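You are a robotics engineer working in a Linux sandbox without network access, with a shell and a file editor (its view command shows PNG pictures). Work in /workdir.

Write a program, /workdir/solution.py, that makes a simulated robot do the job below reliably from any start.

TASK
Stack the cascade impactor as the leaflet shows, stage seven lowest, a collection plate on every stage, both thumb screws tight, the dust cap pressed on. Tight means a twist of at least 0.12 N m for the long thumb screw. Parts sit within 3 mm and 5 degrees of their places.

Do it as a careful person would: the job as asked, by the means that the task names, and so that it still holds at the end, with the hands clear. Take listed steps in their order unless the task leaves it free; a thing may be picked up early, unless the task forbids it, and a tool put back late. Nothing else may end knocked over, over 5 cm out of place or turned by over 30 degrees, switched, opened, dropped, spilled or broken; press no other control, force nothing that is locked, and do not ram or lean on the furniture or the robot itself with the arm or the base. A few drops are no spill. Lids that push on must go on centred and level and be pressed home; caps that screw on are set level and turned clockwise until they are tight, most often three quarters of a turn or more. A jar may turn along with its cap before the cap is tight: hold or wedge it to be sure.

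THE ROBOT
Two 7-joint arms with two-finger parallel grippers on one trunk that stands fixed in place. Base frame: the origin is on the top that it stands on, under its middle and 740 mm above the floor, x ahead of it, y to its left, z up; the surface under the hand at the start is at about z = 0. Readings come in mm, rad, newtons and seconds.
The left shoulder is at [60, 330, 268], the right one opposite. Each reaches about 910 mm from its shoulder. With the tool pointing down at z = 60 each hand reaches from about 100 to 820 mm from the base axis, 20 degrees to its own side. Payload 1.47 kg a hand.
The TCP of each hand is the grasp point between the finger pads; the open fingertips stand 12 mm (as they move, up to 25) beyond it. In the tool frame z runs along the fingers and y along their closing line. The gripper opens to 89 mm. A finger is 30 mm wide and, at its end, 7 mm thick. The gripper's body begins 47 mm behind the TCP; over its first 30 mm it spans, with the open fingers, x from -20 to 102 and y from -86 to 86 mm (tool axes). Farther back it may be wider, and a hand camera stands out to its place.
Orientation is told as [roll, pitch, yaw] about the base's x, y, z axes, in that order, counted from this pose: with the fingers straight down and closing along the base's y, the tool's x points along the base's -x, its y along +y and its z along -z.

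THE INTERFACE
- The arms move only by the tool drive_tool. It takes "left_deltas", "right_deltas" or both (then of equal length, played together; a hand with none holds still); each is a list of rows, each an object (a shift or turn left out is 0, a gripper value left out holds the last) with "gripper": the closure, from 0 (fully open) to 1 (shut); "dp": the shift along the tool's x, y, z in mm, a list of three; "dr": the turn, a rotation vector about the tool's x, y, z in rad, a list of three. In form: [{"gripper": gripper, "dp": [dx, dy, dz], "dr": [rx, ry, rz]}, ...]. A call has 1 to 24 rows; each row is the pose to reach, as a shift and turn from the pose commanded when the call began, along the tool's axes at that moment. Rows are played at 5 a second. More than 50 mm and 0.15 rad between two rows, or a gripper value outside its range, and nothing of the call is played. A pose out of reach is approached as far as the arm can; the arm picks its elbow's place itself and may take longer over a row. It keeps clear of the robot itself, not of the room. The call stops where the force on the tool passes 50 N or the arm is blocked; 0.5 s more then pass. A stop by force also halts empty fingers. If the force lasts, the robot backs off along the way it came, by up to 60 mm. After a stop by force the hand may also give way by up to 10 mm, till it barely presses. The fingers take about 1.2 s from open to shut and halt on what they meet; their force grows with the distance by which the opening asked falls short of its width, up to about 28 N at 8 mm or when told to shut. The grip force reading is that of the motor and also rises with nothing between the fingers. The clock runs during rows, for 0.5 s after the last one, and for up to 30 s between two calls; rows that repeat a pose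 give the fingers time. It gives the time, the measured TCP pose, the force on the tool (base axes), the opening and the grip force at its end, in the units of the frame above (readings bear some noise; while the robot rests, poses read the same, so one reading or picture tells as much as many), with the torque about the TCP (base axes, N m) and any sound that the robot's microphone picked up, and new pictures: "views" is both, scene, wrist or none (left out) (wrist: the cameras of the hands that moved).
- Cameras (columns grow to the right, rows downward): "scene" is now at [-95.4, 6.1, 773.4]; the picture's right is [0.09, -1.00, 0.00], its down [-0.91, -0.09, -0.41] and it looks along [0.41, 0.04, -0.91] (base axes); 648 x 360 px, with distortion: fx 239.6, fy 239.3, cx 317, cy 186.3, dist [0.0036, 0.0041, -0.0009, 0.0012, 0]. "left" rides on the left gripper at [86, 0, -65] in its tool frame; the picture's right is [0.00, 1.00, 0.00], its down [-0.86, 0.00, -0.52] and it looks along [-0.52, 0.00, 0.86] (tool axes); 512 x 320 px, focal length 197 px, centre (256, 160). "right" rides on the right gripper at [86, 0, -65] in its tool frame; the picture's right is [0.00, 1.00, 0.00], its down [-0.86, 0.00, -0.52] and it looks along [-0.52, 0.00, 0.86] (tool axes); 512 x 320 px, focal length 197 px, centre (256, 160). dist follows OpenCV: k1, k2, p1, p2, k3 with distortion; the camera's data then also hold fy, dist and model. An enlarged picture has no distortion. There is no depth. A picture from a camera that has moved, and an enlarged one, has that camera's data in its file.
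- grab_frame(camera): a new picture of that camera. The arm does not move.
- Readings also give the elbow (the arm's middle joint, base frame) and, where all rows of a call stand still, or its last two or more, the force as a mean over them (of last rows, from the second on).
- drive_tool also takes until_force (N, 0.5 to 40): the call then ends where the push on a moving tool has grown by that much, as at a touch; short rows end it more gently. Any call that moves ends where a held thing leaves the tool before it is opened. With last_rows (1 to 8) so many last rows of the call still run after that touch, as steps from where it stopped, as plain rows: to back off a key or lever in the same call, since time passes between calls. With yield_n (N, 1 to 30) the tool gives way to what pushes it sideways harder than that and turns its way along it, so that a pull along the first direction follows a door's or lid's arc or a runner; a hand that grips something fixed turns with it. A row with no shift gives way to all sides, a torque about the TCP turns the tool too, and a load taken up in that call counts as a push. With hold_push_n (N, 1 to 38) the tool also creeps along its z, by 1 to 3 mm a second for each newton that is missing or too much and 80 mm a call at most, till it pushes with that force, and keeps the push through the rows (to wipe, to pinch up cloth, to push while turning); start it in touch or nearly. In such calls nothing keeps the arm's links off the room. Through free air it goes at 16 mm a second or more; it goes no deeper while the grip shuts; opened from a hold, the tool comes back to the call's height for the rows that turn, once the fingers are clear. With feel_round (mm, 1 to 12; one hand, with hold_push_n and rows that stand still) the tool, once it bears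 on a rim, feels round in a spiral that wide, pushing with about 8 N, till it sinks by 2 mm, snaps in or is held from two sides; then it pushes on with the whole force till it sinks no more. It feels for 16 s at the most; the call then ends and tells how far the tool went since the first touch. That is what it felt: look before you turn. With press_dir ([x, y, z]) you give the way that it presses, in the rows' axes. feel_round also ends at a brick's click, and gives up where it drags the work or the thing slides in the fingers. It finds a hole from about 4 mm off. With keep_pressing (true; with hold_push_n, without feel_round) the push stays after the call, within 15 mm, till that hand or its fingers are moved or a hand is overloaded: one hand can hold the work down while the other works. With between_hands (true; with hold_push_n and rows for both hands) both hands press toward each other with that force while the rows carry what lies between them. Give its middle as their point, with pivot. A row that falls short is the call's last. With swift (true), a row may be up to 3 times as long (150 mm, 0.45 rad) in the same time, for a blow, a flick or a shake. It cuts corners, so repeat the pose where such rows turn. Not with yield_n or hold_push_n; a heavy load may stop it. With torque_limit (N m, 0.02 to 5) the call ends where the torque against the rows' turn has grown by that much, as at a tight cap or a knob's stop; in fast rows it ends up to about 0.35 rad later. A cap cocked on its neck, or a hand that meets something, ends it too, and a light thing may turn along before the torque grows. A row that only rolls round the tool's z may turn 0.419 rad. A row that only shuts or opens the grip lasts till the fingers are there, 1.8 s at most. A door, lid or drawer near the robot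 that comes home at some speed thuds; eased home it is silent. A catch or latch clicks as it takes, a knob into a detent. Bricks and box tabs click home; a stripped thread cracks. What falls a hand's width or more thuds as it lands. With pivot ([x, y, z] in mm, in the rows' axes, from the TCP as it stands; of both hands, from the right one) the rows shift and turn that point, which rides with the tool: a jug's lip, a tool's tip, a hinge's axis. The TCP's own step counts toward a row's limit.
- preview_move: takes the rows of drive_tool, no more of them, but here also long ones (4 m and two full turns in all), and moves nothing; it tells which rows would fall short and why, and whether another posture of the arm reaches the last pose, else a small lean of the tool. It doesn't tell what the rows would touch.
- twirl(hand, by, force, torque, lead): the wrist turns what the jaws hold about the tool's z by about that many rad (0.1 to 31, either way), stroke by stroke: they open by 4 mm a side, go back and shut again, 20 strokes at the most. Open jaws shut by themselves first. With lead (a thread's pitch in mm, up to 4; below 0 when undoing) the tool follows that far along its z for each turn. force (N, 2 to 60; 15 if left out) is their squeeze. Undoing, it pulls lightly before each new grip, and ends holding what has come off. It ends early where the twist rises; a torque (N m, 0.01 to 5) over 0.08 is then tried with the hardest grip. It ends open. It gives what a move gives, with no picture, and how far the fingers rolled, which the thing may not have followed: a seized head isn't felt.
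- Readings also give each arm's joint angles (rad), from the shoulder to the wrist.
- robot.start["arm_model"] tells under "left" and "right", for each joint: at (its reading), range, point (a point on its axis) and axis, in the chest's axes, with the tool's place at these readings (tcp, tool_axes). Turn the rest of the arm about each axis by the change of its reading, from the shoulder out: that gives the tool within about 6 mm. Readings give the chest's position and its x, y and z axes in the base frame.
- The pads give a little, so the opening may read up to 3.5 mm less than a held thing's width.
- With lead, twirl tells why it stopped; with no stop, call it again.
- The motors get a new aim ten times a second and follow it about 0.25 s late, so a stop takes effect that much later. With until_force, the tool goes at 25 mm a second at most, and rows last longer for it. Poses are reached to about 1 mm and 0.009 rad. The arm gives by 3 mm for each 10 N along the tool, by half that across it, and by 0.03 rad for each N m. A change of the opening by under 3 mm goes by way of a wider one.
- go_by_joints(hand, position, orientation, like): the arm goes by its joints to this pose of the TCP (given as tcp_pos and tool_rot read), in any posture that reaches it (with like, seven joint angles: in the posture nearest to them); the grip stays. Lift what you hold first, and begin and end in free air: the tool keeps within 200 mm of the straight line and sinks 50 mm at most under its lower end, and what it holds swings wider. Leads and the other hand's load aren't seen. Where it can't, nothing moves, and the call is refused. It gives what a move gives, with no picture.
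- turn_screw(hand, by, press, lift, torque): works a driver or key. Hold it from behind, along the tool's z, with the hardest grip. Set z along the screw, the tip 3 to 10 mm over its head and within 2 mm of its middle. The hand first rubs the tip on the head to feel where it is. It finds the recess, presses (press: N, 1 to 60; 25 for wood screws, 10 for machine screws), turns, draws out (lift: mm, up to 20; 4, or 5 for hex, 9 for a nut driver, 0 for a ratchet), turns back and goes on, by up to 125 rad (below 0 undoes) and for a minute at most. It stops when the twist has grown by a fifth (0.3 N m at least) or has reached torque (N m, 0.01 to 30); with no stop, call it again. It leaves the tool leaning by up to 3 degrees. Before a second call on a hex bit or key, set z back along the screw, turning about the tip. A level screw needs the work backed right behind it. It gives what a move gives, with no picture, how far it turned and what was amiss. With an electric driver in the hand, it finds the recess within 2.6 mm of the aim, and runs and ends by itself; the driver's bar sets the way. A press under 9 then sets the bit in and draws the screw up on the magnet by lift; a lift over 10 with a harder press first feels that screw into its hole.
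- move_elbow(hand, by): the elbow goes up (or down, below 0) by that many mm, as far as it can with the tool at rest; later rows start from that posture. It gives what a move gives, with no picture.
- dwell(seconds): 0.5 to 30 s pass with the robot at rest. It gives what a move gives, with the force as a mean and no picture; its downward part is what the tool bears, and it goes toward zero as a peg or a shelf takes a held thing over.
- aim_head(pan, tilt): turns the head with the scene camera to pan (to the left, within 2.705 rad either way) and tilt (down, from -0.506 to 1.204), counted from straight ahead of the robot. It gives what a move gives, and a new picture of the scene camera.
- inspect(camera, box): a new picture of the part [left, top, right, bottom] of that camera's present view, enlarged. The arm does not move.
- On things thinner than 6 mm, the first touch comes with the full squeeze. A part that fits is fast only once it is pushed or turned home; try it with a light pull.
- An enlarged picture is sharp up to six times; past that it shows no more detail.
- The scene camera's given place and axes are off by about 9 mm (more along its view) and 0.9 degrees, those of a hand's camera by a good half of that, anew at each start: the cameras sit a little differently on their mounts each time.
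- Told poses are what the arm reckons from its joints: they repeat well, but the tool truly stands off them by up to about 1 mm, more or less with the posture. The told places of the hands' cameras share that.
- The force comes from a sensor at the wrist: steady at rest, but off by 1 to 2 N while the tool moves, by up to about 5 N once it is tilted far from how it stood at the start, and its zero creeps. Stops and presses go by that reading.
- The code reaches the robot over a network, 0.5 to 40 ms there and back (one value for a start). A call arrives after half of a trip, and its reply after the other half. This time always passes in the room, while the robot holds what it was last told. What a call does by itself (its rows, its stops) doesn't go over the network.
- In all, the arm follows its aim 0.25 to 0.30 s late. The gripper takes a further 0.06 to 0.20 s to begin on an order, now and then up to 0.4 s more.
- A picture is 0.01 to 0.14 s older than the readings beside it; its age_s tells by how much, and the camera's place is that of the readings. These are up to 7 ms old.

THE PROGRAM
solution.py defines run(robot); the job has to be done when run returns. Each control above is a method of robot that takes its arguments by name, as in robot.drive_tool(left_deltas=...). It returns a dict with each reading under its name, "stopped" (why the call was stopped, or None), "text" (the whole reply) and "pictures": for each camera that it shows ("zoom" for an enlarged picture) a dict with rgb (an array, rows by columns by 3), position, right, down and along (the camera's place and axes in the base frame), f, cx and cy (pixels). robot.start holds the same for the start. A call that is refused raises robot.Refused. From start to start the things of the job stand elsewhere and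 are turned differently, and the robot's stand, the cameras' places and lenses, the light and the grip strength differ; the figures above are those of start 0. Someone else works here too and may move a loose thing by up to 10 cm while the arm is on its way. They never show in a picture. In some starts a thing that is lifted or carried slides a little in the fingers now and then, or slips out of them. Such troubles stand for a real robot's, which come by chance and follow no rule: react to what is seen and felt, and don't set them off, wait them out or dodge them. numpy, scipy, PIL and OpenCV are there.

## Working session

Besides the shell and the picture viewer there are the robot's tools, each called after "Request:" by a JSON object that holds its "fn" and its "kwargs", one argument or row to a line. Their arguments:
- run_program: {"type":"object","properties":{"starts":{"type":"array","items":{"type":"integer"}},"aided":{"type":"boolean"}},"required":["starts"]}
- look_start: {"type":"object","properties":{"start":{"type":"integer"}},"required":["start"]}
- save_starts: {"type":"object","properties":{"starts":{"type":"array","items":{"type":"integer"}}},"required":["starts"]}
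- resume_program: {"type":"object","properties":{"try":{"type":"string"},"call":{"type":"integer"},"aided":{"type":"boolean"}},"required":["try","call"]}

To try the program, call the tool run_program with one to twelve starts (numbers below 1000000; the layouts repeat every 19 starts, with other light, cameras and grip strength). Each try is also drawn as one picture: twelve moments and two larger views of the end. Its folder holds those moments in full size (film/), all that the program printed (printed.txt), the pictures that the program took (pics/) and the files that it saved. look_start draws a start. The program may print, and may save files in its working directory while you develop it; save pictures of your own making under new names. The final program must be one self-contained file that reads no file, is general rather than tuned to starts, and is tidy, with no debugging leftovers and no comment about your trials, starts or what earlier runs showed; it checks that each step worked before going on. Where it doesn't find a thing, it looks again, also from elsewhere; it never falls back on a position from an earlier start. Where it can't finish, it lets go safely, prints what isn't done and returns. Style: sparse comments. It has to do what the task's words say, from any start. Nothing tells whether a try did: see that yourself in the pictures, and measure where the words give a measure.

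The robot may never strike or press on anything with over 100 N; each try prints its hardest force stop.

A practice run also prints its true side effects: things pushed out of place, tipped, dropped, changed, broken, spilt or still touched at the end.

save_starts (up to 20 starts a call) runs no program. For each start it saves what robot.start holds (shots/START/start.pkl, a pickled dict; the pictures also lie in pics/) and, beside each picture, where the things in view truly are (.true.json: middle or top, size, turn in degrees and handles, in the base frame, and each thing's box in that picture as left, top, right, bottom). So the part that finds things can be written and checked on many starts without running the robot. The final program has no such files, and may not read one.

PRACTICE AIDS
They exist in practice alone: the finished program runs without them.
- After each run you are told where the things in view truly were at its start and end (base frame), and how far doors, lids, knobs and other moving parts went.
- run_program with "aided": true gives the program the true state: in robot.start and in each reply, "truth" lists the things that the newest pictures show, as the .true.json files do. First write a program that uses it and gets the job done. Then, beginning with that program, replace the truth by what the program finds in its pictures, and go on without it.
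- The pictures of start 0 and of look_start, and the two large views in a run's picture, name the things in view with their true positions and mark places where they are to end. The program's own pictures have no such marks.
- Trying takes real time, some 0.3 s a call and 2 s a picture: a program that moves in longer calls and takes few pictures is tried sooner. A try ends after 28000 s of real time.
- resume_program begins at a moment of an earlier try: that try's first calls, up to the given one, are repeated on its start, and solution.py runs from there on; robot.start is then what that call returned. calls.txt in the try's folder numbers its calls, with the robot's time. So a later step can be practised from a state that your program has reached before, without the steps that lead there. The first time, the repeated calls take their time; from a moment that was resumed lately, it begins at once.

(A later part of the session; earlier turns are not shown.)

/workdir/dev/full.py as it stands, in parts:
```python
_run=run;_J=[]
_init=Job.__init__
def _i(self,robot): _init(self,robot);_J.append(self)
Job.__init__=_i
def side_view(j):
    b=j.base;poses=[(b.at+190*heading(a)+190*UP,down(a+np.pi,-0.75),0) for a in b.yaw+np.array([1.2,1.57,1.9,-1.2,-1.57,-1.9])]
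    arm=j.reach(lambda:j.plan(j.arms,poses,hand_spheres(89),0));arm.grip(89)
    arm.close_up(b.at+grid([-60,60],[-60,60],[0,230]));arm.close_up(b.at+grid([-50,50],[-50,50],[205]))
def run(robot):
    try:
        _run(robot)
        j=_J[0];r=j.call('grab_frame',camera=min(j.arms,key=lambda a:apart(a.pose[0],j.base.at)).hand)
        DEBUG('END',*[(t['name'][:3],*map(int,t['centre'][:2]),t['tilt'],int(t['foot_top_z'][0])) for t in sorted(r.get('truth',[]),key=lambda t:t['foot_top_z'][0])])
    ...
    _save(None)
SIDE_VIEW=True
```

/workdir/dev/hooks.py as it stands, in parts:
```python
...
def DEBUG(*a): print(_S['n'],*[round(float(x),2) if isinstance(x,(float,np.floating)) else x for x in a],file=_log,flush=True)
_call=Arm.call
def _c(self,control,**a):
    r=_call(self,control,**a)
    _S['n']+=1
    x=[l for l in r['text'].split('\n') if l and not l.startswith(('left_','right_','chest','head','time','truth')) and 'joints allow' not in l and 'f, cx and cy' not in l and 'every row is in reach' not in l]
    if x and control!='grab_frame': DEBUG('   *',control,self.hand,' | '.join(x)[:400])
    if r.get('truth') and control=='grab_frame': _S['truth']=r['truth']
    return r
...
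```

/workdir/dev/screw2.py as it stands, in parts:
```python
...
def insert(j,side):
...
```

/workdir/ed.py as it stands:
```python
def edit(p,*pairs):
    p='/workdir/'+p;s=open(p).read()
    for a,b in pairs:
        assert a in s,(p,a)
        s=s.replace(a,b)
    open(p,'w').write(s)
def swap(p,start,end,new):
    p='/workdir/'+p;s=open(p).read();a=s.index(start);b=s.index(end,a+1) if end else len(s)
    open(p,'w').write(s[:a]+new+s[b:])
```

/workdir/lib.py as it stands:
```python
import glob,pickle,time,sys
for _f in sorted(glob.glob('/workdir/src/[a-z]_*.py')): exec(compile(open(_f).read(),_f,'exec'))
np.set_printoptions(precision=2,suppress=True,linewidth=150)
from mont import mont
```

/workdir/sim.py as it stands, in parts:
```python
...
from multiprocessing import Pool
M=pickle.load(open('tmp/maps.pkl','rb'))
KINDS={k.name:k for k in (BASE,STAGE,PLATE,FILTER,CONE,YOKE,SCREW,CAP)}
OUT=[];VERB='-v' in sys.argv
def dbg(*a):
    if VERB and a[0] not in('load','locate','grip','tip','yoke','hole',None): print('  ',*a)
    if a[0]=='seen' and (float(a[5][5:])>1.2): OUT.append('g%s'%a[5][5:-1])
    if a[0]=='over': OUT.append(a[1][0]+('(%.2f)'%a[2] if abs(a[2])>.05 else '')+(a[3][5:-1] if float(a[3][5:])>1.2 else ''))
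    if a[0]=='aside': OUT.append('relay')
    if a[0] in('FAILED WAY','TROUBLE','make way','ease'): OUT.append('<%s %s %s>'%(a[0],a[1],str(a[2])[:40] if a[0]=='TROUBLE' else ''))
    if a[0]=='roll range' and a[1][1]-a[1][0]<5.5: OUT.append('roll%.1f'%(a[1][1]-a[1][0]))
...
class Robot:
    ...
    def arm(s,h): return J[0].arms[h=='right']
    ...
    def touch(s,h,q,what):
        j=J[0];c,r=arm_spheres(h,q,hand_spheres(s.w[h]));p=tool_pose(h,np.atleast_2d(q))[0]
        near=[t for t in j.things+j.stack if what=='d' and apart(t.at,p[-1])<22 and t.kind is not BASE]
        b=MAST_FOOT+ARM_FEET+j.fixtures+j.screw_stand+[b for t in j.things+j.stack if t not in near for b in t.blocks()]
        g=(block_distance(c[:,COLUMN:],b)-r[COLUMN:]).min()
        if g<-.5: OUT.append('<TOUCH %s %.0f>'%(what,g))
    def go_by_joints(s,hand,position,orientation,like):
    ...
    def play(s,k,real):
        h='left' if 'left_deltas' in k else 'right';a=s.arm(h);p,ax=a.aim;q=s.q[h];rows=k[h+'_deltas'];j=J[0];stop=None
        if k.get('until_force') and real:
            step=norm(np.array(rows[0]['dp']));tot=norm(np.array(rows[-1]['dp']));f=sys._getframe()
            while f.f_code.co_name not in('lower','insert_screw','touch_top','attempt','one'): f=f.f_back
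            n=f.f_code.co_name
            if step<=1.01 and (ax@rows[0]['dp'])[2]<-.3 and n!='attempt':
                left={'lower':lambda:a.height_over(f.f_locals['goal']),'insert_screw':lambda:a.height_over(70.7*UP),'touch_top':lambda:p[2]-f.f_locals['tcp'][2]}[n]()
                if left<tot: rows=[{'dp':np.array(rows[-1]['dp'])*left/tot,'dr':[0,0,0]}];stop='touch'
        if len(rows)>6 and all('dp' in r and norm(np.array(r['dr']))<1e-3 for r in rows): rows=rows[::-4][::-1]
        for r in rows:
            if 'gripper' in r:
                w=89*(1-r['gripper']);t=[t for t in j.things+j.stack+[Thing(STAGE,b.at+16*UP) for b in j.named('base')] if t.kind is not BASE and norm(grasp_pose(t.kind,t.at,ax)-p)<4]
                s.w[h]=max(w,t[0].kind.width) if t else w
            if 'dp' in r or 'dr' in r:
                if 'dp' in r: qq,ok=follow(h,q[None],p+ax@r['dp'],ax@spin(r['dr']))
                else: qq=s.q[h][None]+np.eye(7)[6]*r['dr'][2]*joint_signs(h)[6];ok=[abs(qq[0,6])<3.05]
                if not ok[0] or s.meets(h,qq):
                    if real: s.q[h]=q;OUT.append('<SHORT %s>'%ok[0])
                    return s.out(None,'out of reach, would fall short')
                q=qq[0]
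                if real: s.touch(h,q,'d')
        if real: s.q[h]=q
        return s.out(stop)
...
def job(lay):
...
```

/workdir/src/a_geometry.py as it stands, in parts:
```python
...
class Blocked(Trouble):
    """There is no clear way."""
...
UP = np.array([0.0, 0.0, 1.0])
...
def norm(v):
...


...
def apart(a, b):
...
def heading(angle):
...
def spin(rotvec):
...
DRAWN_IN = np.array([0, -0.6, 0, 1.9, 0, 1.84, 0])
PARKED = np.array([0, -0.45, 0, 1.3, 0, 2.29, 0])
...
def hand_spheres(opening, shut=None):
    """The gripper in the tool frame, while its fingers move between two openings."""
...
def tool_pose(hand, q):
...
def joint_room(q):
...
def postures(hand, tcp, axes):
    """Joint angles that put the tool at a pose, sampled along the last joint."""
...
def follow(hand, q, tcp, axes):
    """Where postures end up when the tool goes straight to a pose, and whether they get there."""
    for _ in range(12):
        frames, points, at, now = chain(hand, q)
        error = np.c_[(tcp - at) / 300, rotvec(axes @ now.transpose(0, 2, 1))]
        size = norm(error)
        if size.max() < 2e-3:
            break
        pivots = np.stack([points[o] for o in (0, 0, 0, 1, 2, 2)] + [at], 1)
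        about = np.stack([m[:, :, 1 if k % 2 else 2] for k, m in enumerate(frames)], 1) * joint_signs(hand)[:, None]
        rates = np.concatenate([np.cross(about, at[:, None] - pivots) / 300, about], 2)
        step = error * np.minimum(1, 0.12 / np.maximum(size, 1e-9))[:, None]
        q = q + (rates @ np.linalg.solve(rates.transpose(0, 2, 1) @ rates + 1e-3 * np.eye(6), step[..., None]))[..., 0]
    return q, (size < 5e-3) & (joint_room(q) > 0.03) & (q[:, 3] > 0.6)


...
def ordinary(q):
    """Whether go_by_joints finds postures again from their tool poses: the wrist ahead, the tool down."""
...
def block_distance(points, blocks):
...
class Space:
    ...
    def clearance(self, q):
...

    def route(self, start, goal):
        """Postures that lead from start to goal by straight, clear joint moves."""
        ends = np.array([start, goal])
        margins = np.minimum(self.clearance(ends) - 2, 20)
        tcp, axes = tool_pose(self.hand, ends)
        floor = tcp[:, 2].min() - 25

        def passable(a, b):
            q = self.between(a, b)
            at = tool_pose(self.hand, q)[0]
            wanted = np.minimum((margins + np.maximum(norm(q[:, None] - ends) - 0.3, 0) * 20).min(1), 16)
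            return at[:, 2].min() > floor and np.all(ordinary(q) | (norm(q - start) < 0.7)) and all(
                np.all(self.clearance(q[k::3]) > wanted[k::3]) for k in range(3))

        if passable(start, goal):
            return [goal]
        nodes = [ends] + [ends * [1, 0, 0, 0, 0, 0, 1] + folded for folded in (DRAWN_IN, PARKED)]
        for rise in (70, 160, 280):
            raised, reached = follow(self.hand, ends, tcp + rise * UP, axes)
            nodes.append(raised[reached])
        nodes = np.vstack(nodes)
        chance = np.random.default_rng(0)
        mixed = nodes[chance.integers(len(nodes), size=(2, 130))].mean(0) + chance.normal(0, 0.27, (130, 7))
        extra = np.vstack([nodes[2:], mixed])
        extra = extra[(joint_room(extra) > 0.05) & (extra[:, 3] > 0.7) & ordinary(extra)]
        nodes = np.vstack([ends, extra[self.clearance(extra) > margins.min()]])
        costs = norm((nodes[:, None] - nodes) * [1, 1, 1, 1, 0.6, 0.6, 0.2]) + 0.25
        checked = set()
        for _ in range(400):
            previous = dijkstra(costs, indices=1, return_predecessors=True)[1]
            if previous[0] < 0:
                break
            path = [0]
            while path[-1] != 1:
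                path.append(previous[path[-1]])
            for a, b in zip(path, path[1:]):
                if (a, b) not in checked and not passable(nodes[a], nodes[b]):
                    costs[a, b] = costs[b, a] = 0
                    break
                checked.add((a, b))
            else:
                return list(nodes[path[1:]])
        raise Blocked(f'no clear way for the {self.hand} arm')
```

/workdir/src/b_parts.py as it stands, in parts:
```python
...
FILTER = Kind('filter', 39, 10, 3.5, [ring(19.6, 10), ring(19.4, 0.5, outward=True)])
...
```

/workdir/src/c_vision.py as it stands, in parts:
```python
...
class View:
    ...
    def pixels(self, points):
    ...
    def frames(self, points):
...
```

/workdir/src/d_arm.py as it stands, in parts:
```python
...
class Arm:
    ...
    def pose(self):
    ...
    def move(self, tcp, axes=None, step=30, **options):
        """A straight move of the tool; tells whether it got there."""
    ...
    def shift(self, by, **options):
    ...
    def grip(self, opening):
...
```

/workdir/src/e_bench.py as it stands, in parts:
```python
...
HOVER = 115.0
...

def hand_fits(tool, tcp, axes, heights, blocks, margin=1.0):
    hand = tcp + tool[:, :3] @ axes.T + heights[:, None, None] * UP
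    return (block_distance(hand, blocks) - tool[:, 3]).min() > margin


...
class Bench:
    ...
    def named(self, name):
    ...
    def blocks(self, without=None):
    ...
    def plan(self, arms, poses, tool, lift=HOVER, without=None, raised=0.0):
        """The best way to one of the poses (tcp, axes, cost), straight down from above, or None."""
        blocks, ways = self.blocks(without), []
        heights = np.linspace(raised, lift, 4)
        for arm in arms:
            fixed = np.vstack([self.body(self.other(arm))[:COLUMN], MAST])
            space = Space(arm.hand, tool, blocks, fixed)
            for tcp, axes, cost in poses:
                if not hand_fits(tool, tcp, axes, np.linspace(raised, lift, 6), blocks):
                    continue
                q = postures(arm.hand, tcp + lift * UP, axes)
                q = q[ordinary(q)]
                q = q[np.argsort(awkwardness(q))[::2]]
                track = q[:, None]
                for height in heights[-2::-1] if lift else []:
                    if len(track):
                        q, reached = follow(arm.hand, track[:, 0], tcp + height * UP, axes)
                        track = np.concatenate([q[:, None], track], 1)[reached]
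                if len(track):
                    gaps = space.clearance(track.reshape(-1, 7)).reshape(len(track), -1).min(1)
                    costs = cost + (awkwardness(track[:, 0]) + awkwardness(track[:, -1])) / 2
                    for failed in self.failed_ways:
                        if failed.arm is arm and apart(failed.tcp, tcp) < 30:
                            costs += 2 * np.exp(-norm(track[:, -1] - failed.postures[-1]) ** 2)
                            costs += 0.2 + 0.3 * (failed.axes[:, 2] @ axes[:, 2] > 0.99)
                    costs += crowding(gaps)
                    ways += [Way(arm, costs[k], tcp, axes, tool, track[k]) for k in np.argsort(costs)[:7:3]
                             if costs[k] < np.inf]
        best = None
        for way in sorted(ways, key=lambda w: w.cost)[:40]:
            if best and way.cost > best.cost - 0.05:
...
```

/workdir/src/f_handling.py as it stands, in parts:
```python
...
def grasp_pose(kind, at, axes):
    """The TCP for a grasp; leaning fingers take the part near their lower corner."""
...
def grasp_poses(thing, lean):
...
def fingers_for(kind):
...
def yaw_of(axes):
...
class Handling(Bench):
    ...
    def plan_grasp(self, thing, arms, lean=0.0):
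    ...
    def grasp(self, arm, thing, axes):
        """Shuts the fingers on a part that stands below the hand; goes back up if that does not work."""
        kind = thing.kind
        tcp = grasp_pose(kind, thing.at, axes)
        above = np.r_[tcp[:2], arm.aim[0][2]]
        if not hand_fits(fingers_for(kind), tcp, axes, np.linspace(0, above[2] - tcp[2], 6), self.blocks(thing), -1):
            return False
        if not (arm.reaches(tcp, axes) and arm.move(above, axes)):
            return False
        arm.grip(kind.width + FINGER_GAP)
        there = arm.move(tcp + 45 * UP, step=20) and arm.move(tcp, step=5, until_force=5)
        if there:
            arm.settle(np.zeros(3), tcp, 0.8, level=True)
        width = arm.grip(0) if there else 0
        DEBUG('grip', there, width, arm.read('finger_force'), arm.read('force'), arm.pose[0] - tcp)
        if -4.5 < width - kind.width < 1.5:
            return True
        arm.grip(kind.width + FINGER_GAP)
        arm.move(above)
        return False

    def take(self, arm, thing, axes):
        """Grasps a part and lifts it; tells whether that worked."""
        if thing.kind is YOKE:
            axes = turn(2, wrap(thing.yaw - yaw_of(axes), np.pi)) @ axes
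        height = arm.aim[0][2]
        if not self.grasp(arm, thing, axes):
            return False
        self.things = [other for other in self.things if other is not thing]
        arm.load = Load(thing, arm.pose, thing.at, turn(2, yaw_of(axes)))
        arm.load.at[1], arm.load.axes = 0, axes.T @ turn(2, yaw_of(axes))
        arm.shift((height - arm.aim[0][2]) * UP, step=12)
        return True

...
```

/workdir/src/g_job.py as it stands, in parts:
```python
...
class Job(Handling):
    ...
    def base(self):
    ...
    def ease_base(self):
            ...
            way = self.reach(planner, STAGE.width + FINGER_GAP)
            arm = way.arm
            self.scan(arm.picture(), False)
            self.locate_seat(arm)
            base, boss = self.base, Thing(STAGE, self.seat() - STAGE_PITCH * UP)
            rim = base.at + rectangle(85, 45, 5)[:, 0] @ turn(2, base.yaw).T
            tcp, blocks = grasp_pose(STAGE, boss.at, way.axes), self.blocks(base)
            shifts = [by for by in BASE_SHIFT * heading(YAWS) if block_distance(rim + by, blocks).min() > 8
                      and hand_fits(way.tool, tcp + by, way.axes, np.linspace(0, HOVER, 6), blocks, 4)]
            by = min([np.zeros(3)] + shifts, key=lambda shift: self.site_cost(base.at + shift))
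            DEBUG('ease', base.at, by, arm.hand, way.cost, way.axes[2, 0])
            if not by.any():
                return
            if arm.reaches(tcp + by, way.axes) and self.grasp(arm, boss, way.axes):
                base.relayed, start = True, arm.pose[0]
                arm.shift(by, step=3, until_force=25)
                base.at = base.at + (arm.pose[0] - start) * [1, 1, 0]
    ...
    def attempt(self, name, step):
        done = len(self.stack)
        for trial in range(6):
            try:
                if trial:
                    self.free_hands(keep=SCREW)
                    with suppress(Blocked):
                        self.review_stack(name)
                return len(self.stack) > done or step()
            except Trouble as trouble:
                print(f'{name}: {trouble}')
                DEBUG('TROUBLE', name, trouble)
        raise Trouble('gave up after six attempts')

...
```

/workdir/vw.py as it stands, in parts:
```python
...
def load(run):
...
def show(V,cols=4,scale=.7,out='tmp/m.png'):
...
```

```bash
cd /workdir && python3 - <<'EOF'
from ed import *
swap('src/a_geometry.py','        if passable(start, goal):',None,'''        if passable(start, goal):
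            return [goal]
        for count in (60, 500):
            extra = self.detours(ends, count)
            nodes = np.vstack([ends, extra[self.clearance(extra) > wanted(extra)]])
            costs = norm((nodes[:, None] - nodes) * [1, 1, 1, 1, 0.6, 0.6, 0.2]) ** (1 + (count > 60)) + 0.25
            checked = set()
            for _ in range(3 * count):
                previous = dijkstra(costs, indices=1, return_predecessors=True)[1]
                if previous[0] < 0:
                    break
                path = [0]
                while path[-1] != 1:
                    path.append(previous[path[-1]])
                for a, b in zip(path, path[1:]):
                    if (a, b) not in checked and not passable(nodes[a], nodes[b]):
                        costs[a, b] = costs[b, a] = 0
                        break
                    checked.add((a, b))
                else:
                    DEBUG('route', count, _, len(nodes), len(path))
                    return list(nodes[path[1:]])
        raise Blocked(f'no clear way for the {self.hand} arm')
''')
edit('src/a_geometry.py',('''        def passable(a, b):
''','''        def wanted(q):
            return np.minimum((margins + np.maximum(norm(q[:, None] - ends) - 0.3, 0) * 15).min(1), 16)

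        def passable(a, b):
'''),
('''            wanted = np.minimum((margins + np.maximum(norm(q[:, None] - ends) - 0.3, 0) * 20).min(1), 16)
''',''),
('np.all(self.clearance(q[k::3]) > wanted[k::3]) for k in range(3))','np.all(self.clearance(q[k::3]) > wanted(q[k::3])) for k in range(3))'),
('''    def route(self, start, goal):''','''    def detours(self, ends, count):
        """Postures to go by: folded, with the tool moved off from either end, and random ones between these."""
        nodes = [ends * [1, 0, 0, 0, 0, 0, 1] + folded for folded in (DRAWN_IN, PARKED)]
        offsets = np.vstack([np.outer([70, 160, 280], UP)] + [90 * heading(np.arange(6.0)) + z * UP for z in (0, 120)])
        for end in ends:
            tcp, axes = tool_pose(self.hand, end)
            moved, reached = follow(self.hand, np.tile(end, (len(offsets), 1)), tcp + offsets, axes)
            nodes.append(moved[reached])
        nodes = np.vstack(nodes)
        chance = np.random.default_rng(0)
        mixed = nodes[chance.integers(len(nodes), size=(2, count))].mean(0) + chance.normal(0, 0.25, (count, 7))
        nodes = np.vstack([nodes, mixed])
        return nodes[(joint_room(nodes) > 0.05) & (nodes[:, 3] > 0.7) & ordinary(nodes)]

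    def route(self, start, goal):'''))
edit('sim.py',("    if a[0]=='aside'","    if a[0]=='route' and a[1]>60: OUT.append('R%d/%d/%d'%a[2:])\n    if a[0]=='aside'"),("str(a[2])[:40] if a[0]=='TROUBLE'","str(a[2])[:40] if a[0] in('TROUBLE','ease')"))
EOF
OMP_NUM_THREADS=1 timeout 550 python3 sim.py 10 9 17 8
```

```text
9 24s 570 137 bla:<make way yoke >,g1.2,relay,r pur:g1.3,relay,l red:relay,l pla:g2.3,relay,l scr:g1.6,r(-0.40)1.6
10 27s 531 125 pla:g1.4,R1185/304/7,l scr:R118/256/5,l cap:g1.4,relay,l
17 32s 614 141 sur:<ease [183. 309.   0.] [ 41.53 -11.13   0.  ]>,<TOUCH d -7>,<TOUCH d -14>,<TOUCH d -18>,<TOUCH d -13> bla:relay,r pur:R1/118/4,g1.4,r blu:relay,r yel:g1.9,relay,r red:g1.6,l pla:g1.3,relay,l cap:g1.2,l
8 56s 754 161 sur:<ease [175. 354.   0.] [ 37.24 -21.5    0.  ]>,<TOUCH d -3>,<TOUCH d -9>,<TOUCH d -10>,<TOUCH d -3> bla:relay,r pla:R247/113/6,r pur:relay,r blu:relay,r pla:r1.3 pla:<FAILED WAY left >,<FAILED WAY left >,<FAILED WAY left >,l4.0 yel:relay,R0/132/6,r1.5 pla:r(-0.40)1.9 ora:relay,r(-0.20)1.8 pla:g2.1,r(-0.40)2.0 red:r(-0.20)1.9 pla:g1.6,relay,r(0.25)1.8 con:relay,r(-0.20)2.0 yok:relay,g1.2,r(0.25)1.9 tig:roll5.4 tig:roll5.1 cap:relay,r(0.25)1.9
```

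```bash
cd /workdir && OMP_NUM_THREADS=1 timeout 250 python3 sim.py 8 -v | grep -B4 -A1 "FAILED WAY l" | cut -c1-200 | head -30
```

```text
   placed green stage gap 0.0077611187137307525 [ 0.  0. 20.] [-0.01 -0.05  0.01] drift [0. 0.]
plate
   route 60 71 32 4
   seen plate left [164. -23.   0.] ('plate', array([164., -23.,   0.]), 0.6) cost 0.35 [ 1.23  0.1   0.05  2.62 -0.01  0.42  0.77]
   FAILED WAY left [211.78 332.46 135.55] [-0.09 -1.27  0.04  2.8   0.04  1.61  0.45] 1.5805771345879207
   FAILED WAY left [211.97 333.14 135.55] [-0.12 -1.27  0.06  2.79  0.06  1.61 -1.15] 2.3024916279099275
   route 60 2 47 3
   FAILED WAY left [212.57 332.35 135.55] [-0.07 -1.26  0.03  2.79  0.03  1.61  2.3 ] 2.944592814812898
   route 60 13 44 3
--
   cap 0.02413246312974593 [ 0.  0. 20.]
pressing the cap
   route 60 4 41 3
   pressed -0.004063510665503145 [ 0.  0. 20.]
8 74s 754 161 sur:<ease [175. 354.   0.] [ 37.24 -21.5    0.  ]>,<TOUCH d -3>,<TOUCH d -9>,<TOUCH d -10>,<TOUCH d -3> bla:relay,r pla:R247/113/6,r pur:relay,r blu:relay,r pla:r1.3 pla:<FAILED WAY left
```

```bash
cd /workdir && python3 - <<'EOF'
from ed import *
edit('src/a_geometry.py',('(joint_room(q) > 0.03) & (q[:, 3] > 0.6)','(joint_room(q) > 0.06) & (q[:, 3] > 0.6)'))
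edit('src/e_bench.py',('apart(failed.tcp, tcp) < 30','norm(failed.tcp - tcp) < 30'))
edit('src/g_job.py',('''        done = len(self.stack)
''','''        done, self.failed_ways = len(self.stack), []
'''))
edit('sim.py',("qq,ok=follow(h,q[None],p+ax@r['dp'],ax@spin(r['dr']))","qq,ok=follow(h,q[None],p+ax@r['dp'],ax@spin(r['dr']));ok=[joint_room(qq[0])>0 and norm(tool_pose(h,qq[0])[0]-p-ax@r['dp'])<2]"))
EOF
cat > t33.py <<'EOF'
from sim import *
j=job(15);t=j.named('filter')[0];print(t.at)
for lean in(0,-.2,-.4,-.5,-.6,.25,.5,.75):
    s=''
    for tcp,axes,_ in grasp_poses(t,lean):
        tool=fingers_for(FILTER);h=np.linspace(0,115,12)
        g=(block_distance(tcp+tool[:,:3]@axes.T+h[:,None,None]*UP,j.blocks(t))-tool[:,3])
        if g.min()>-8: s+=' %.1f:%.0f(%d@%d)'%(yaw_of(axes),g.min(),g.min(0).argmin(),h[g.min(1).argmin()])
    w=j.plan_grasp(t,j.arms,lean);print(lean,s,w and w.cost)
EOF
(OMP_NUM_THREADS=1 timeout 250 python3 sim.py 8 &  OMP_NUM_THREADS=1 python3 t33.py; wait); python3 - <<'EOF'
import sys;sys.path.insert(0,'/workdir')
from vw import *
V=[]
for r in (95,101,104,97):
    for d in load(f'021_start{r}'):
        v=d['view']
        if v.f<200 and v.frames(np.array([[60,0,100.],[0,0,0],[0,0,130]])).all() and norm(v.position-[0,0,90])<260: V.append(d)
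print(len(V))
for d in V:
    v=d['view']
    for z in (85,115):
        P=np.array([[70,27,z],[70,-27,z],[-100,-27,z],[-100,27,z]],float);cv2.polylines(v.rgb,[v.pixels(P).astype(int)],True,(255,0,0))
    v.rgb=255*(v.rgb/255)**.6
show(V[:9],3,1.1)
EOF
```

```text
[84. -4.  0.]
0  None
-0.2  -3.4:-4(4@73) -3.1:-6(17@83) None
-0.4  -3.4:-4(4@73) None
-0.5  -3.4:-3(4@73) None
-0.6  -3.4:-4(0@0) None
0.25  None
0.5  0.0:-4(6@73) -0.3:-3(19@73) None
0.75  -0.5:-8(19@73) -0.3:-2(19@62) None
8 45s 621 141 sur:<ease [175. 354.   0.] [ 37.24 -21.5    0.  ]>,<TOUCH d -3>,<TOUCH d -9>,<TOUCH d -10>,<TOUCH d -3> bla:relay,r pla:R247/113/6,r pur:relay,r blu:relay,r pla:r1.3 pla:R0/278/5,r1.7 yel:l(-0.20)1.5 pla:l1.3 ora:l1.3 pla:g2.0,l pla:g1.6,relay,l yok:l1.3 tig:roll5.4 tig:roll5.1
79
```

View /workdir/tmp/m.png

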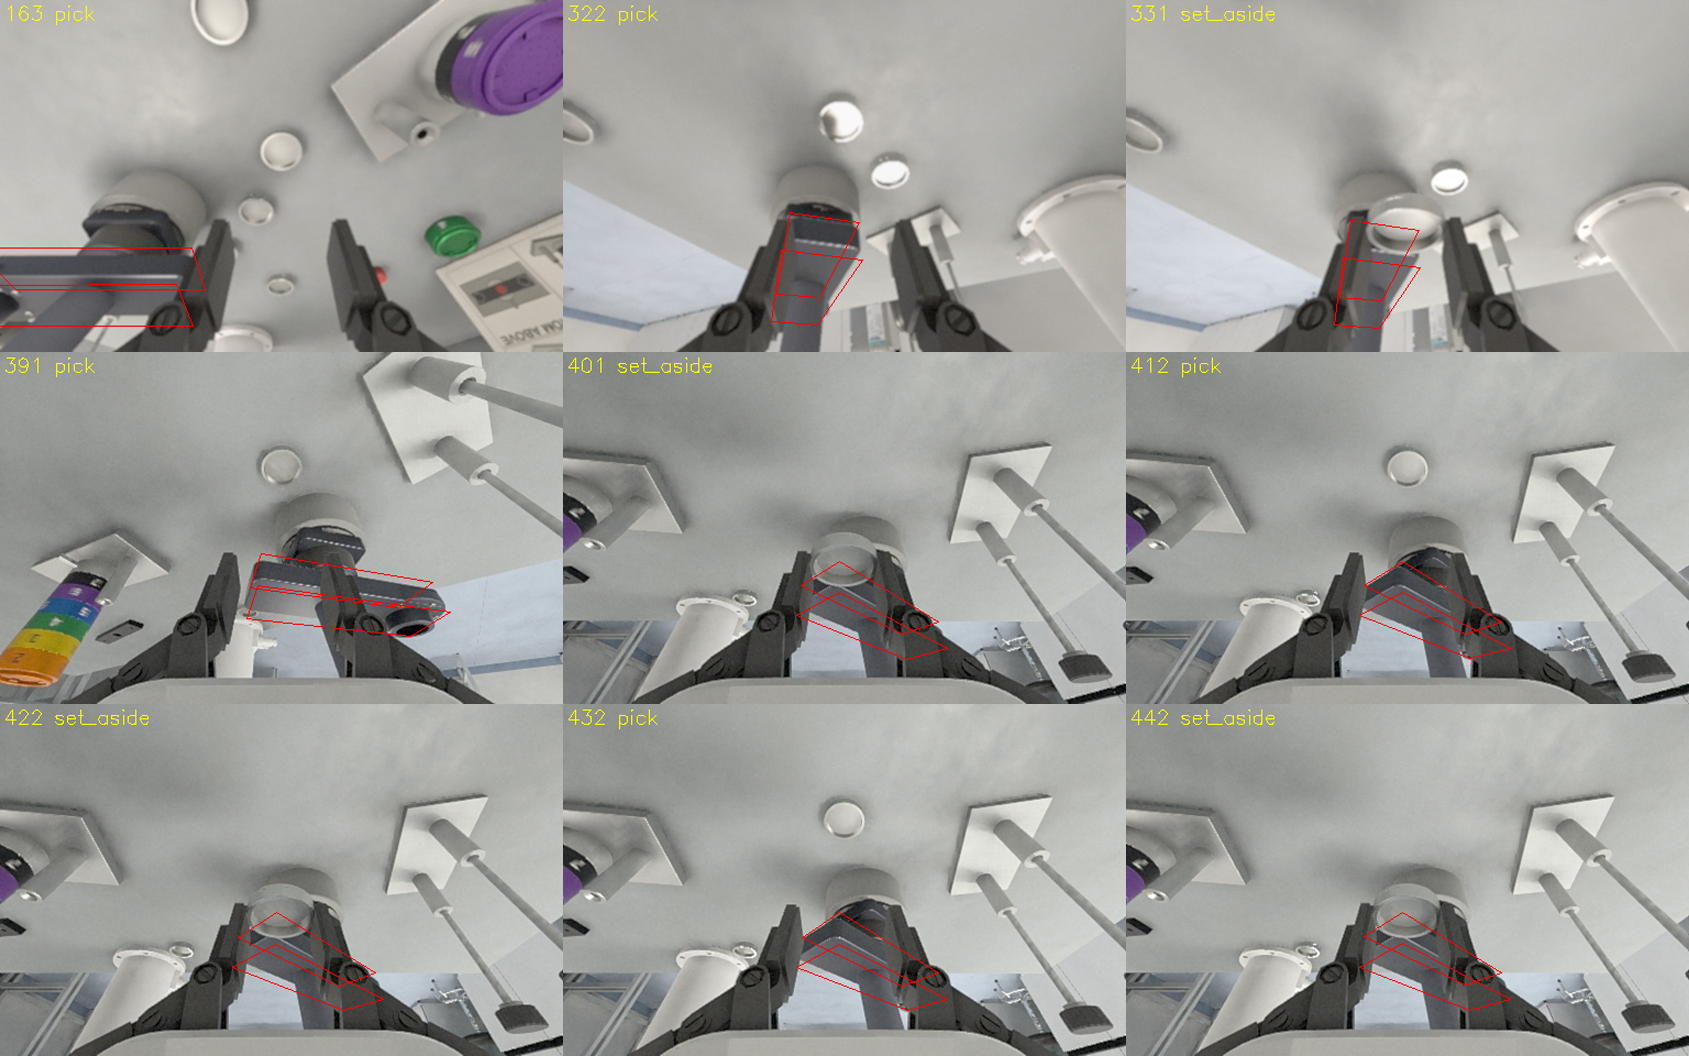

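```bash
cd /workdir && python3 - <<'EOF'
from ed import *
edit('src/e_bench.py',
('''def hand_fits(tool, tcp, axes, heights, blocks, margin=1.0):
    hand = tcp + tool[:, :3] @ axes.T + heights[:, None, None] * UP
    return (block_distance(hand, blocks) - tool[:, 3]).min() > margin
''','''def hand_fits(tool, low, high, axes, blocks, margin=1.0):
    hand = np.linspace(low, high, 9)[:, None] + tool[:, :3] @ axes.T
    return (block_distance(hand, blocks) - tool[:, 3]).min() > margin


def way_up(thing, axes):
    """How a hand comes and goes, for each mm of height: along its fingers where a part lies free on the table."""
    return axes[:, 2] / axes[2, 2] if thing and thing.at[2] < 1 else UP
'''),
('''                if not hand_fits(tool, tcp, axes, np.linspace(raised, lift, 6), blocks):
                    continue
                q = postures(arm.hand, tcp + lift * UP, axes)
''','''                stops = tcp + np.outer(heights, way_up(without, axes))
                if not hand_fits(tool, stops[0], stops[-1], axes, blocks):
                    continue
                q = postures(arm.hand, stops[-1], axes)
'''),
('for height in heights[-2::-1] if lift else []:','for stop in stops[-2::-1] if lift else []:'),
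('track[:, 0], tcp + height * UP, axes)','track[:, 0], stop, axes)'))
edit('src/f_handling.py',
('''        tcp = grasp_pose(kind, thing.at, axes)
        above = np.r_[tcp[:2], arm.aim[0][2]]
        if not hand_fits(fingers_for(kind), tcp, axes, np.linspace(0, above[2] - tcp[2], 6), self.blocks(thing), -1):
''','''        tcp, rise = grasp_pose(kind, thing.at, axes), way_up(thing, axes)
        above = tcp + (arm.aim[0] - tcp)[2] * rise
        if not hand_fits(fingers_for(kind), tcp, above, axes, self.blocks(thing), -1):
'''),
('arm.move(tcp + 45 * UP, step=20)','arm.move(tcp + 45 * rise, step=20)'),
('arm.shift((height - arm.aim[0][2]) * UP, step=12)','arm.shift((height - arm.aim[0][2]) * way_up(thing, axes), step=12)'))
edit('src/g_job.py',('hand_fits(way.tool, tcp + by, way.axes, np.linspace(0, HOVER, 6), blocks, 4)','hand_fits(way.tool, tcp + by, tcp + by + HOVER * UP, way.axes, blocks, 4)'))
edit('sim.py',("if g<-.5: OUT","if g<-.5 and (j.stack or what=='j' or not j.named('base') or apart(j.base.at,p[-1])>60): OUT"))
import pickle,glob
M=pickle.load(open('tmp/maps.pkl','rb'));L=pickle.load(open('runs/012_start70/log.pkl','rb'));print(L.keys(),len(L['T']))
EOF
OMP_NUM_THREADS=1 timeout 570 python3 sim.py
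```

```text
dict_keys(['T', 'V', 'fixtures', 'things']) 128
0 33s 566 133 pla:g1.3,relay,r pla:g1.2,relay,r pla:g2.8,relay,r
1 40s 579 133 pla:R734/131/6,g1.9,relay,l pla:g2.1,relay,l yok:g2.3,relay,l scr:g1.4,r scr:g1.5,r
2 29s 534 129 fil:relay,l pla:R50/164/6,l pla:g1.7,l pla:R2/117/7,g1.5,relay,l cap:g2.2,l
3 31s 547 129 bla:l1.2 pur:g1.3,relay,r blu:g1.4,relay,r yel:g1.4,r scr:g1.4,l
4 37s 563 133 fil:relay,l bla:<make way yoke >,relay,r pla:g1.9,relay,r scr:g1.4,r(-0.40)1.6
5 34s 556 129 blu:g1.8,relay,r pla:g1.8,R313/146/6,R2/269/4,l pla:relay,r scr:g1.2,r(-0.40)1.4 scr:g1.3,r(-0.40)1.4
6 24s 541 133 yel:relay,r ora:g1.2,relay,r red:g1.4,relay,r
7 26s 544 129 bla:<make way yoke >,relay,l cap:g2.0,relay,l
9 32s 570 137 bla:<make way yoke >,g1.2,relay,r pur:g1.2,relay,l red:relay,l pla:g2.3,relay,l scr:g1.6,r(-0.40)1.6
8 50s 622 141 sur:<ease [175. 354.   0.] [ 37.24 -21.5    0.  ]> bla:relay,r pla:R247/113/6,r pur:relay,r blu:relay,r pla:r1.3 pla:R0/278/5,r1.7 yel:l(-0.20)1.5 pla:l1.3 ora:l1.3 pla:g2.0,l pla:g2.2,relay,l yok:l1.3 tig:roll5.4 tig:roll5.1
10 34s 533 125 pla:g1.4,R1185/304/7,l scr:R118/256/5,l cap:g1.2,relay,l
11 26s 540 129 fil:g2.2,relay,r pla:g1.4,l yok:g2.4,relay,l
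14 22s 541 133 fil:r1.3 bla:relay,r1.3 pla:r1.3 pur:r1.2 blu:R463/327/5,R803/316/5,r yel:relay,r ora:g1.2,relay,r
12 33s 532 125 pur:g1.6,l pla:<FAILED WAY right >,g1.8,R3/128/7,relay,r
15 23s 566 133 fil:g2.3,relay,l blu:g3.1,relay,r pla:g1.2,relay,l scr:g1.4,r
16 22s 523 125 pla:g1.4,relay,l
18 19s 545 133 bla:relay,r gre:relay,r pla:g1.2,relay,r
17 31s 611 141 sur:<ease [183. 309.   0.] [ 41.53 -11.13   0.  ]> bla:relay,r pur:R1/118/4,g1.4,r blu:relay,r yel:g2.1,relay,r red:g1.7,l pla:g1.8,relay,l cap:g1.2,l
```

```bash
cd /workdir && python3 - <<'EOF'
from ed import *
import pickle
M=pickle.load(open('tmp/maps.pkl','rb'));L=pickle.load(open('runs/012_start70/log.pkl','rb'));print(len(L['things']),len(L['fixtures']))
edit('dev/hooks.py',('''    r=_call(self,control,**a)
    _S['n']+=1
''','''    try: r=_call(self,control,**a)
    except Blocked as e:
        DEBUG('REFUSED',self.hand,str(e)[:90],self.joints,np.array(a.get('like',0)));raise
    except Dropped as e:
        _S['n']+=1;DEBUG('DROPPED',control,self.hand,e,self.pose[0]);raise
    _S['n']+=1
'''))
edit('dev/full.py',('SIDE_VIEW=True','SIDE_VIEW=False'),('hand_spheres(89),0));arm.grip(89)','hand_spheres(89),0),89).arm'))
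edit('src/a_geometry.py',("                    DEBUG('route', count, _, len(nodes), len(path))\n","                    DEBUG('route', count, _, len(nodes), len(path))\n"))
EOF
python3 build.py dev/hooks.py dev/full.py; python3 lint.py | grep -v "unused local"
```

```text
0 0
2072 lines
unused _restore
unused MISS
long 1517 121
long 1828 122
long 2015 209
long 2024 205
long 2025 130
long 2036 160
long 2037 175
long 2041 135
long 2043 134
long 2060 127
```

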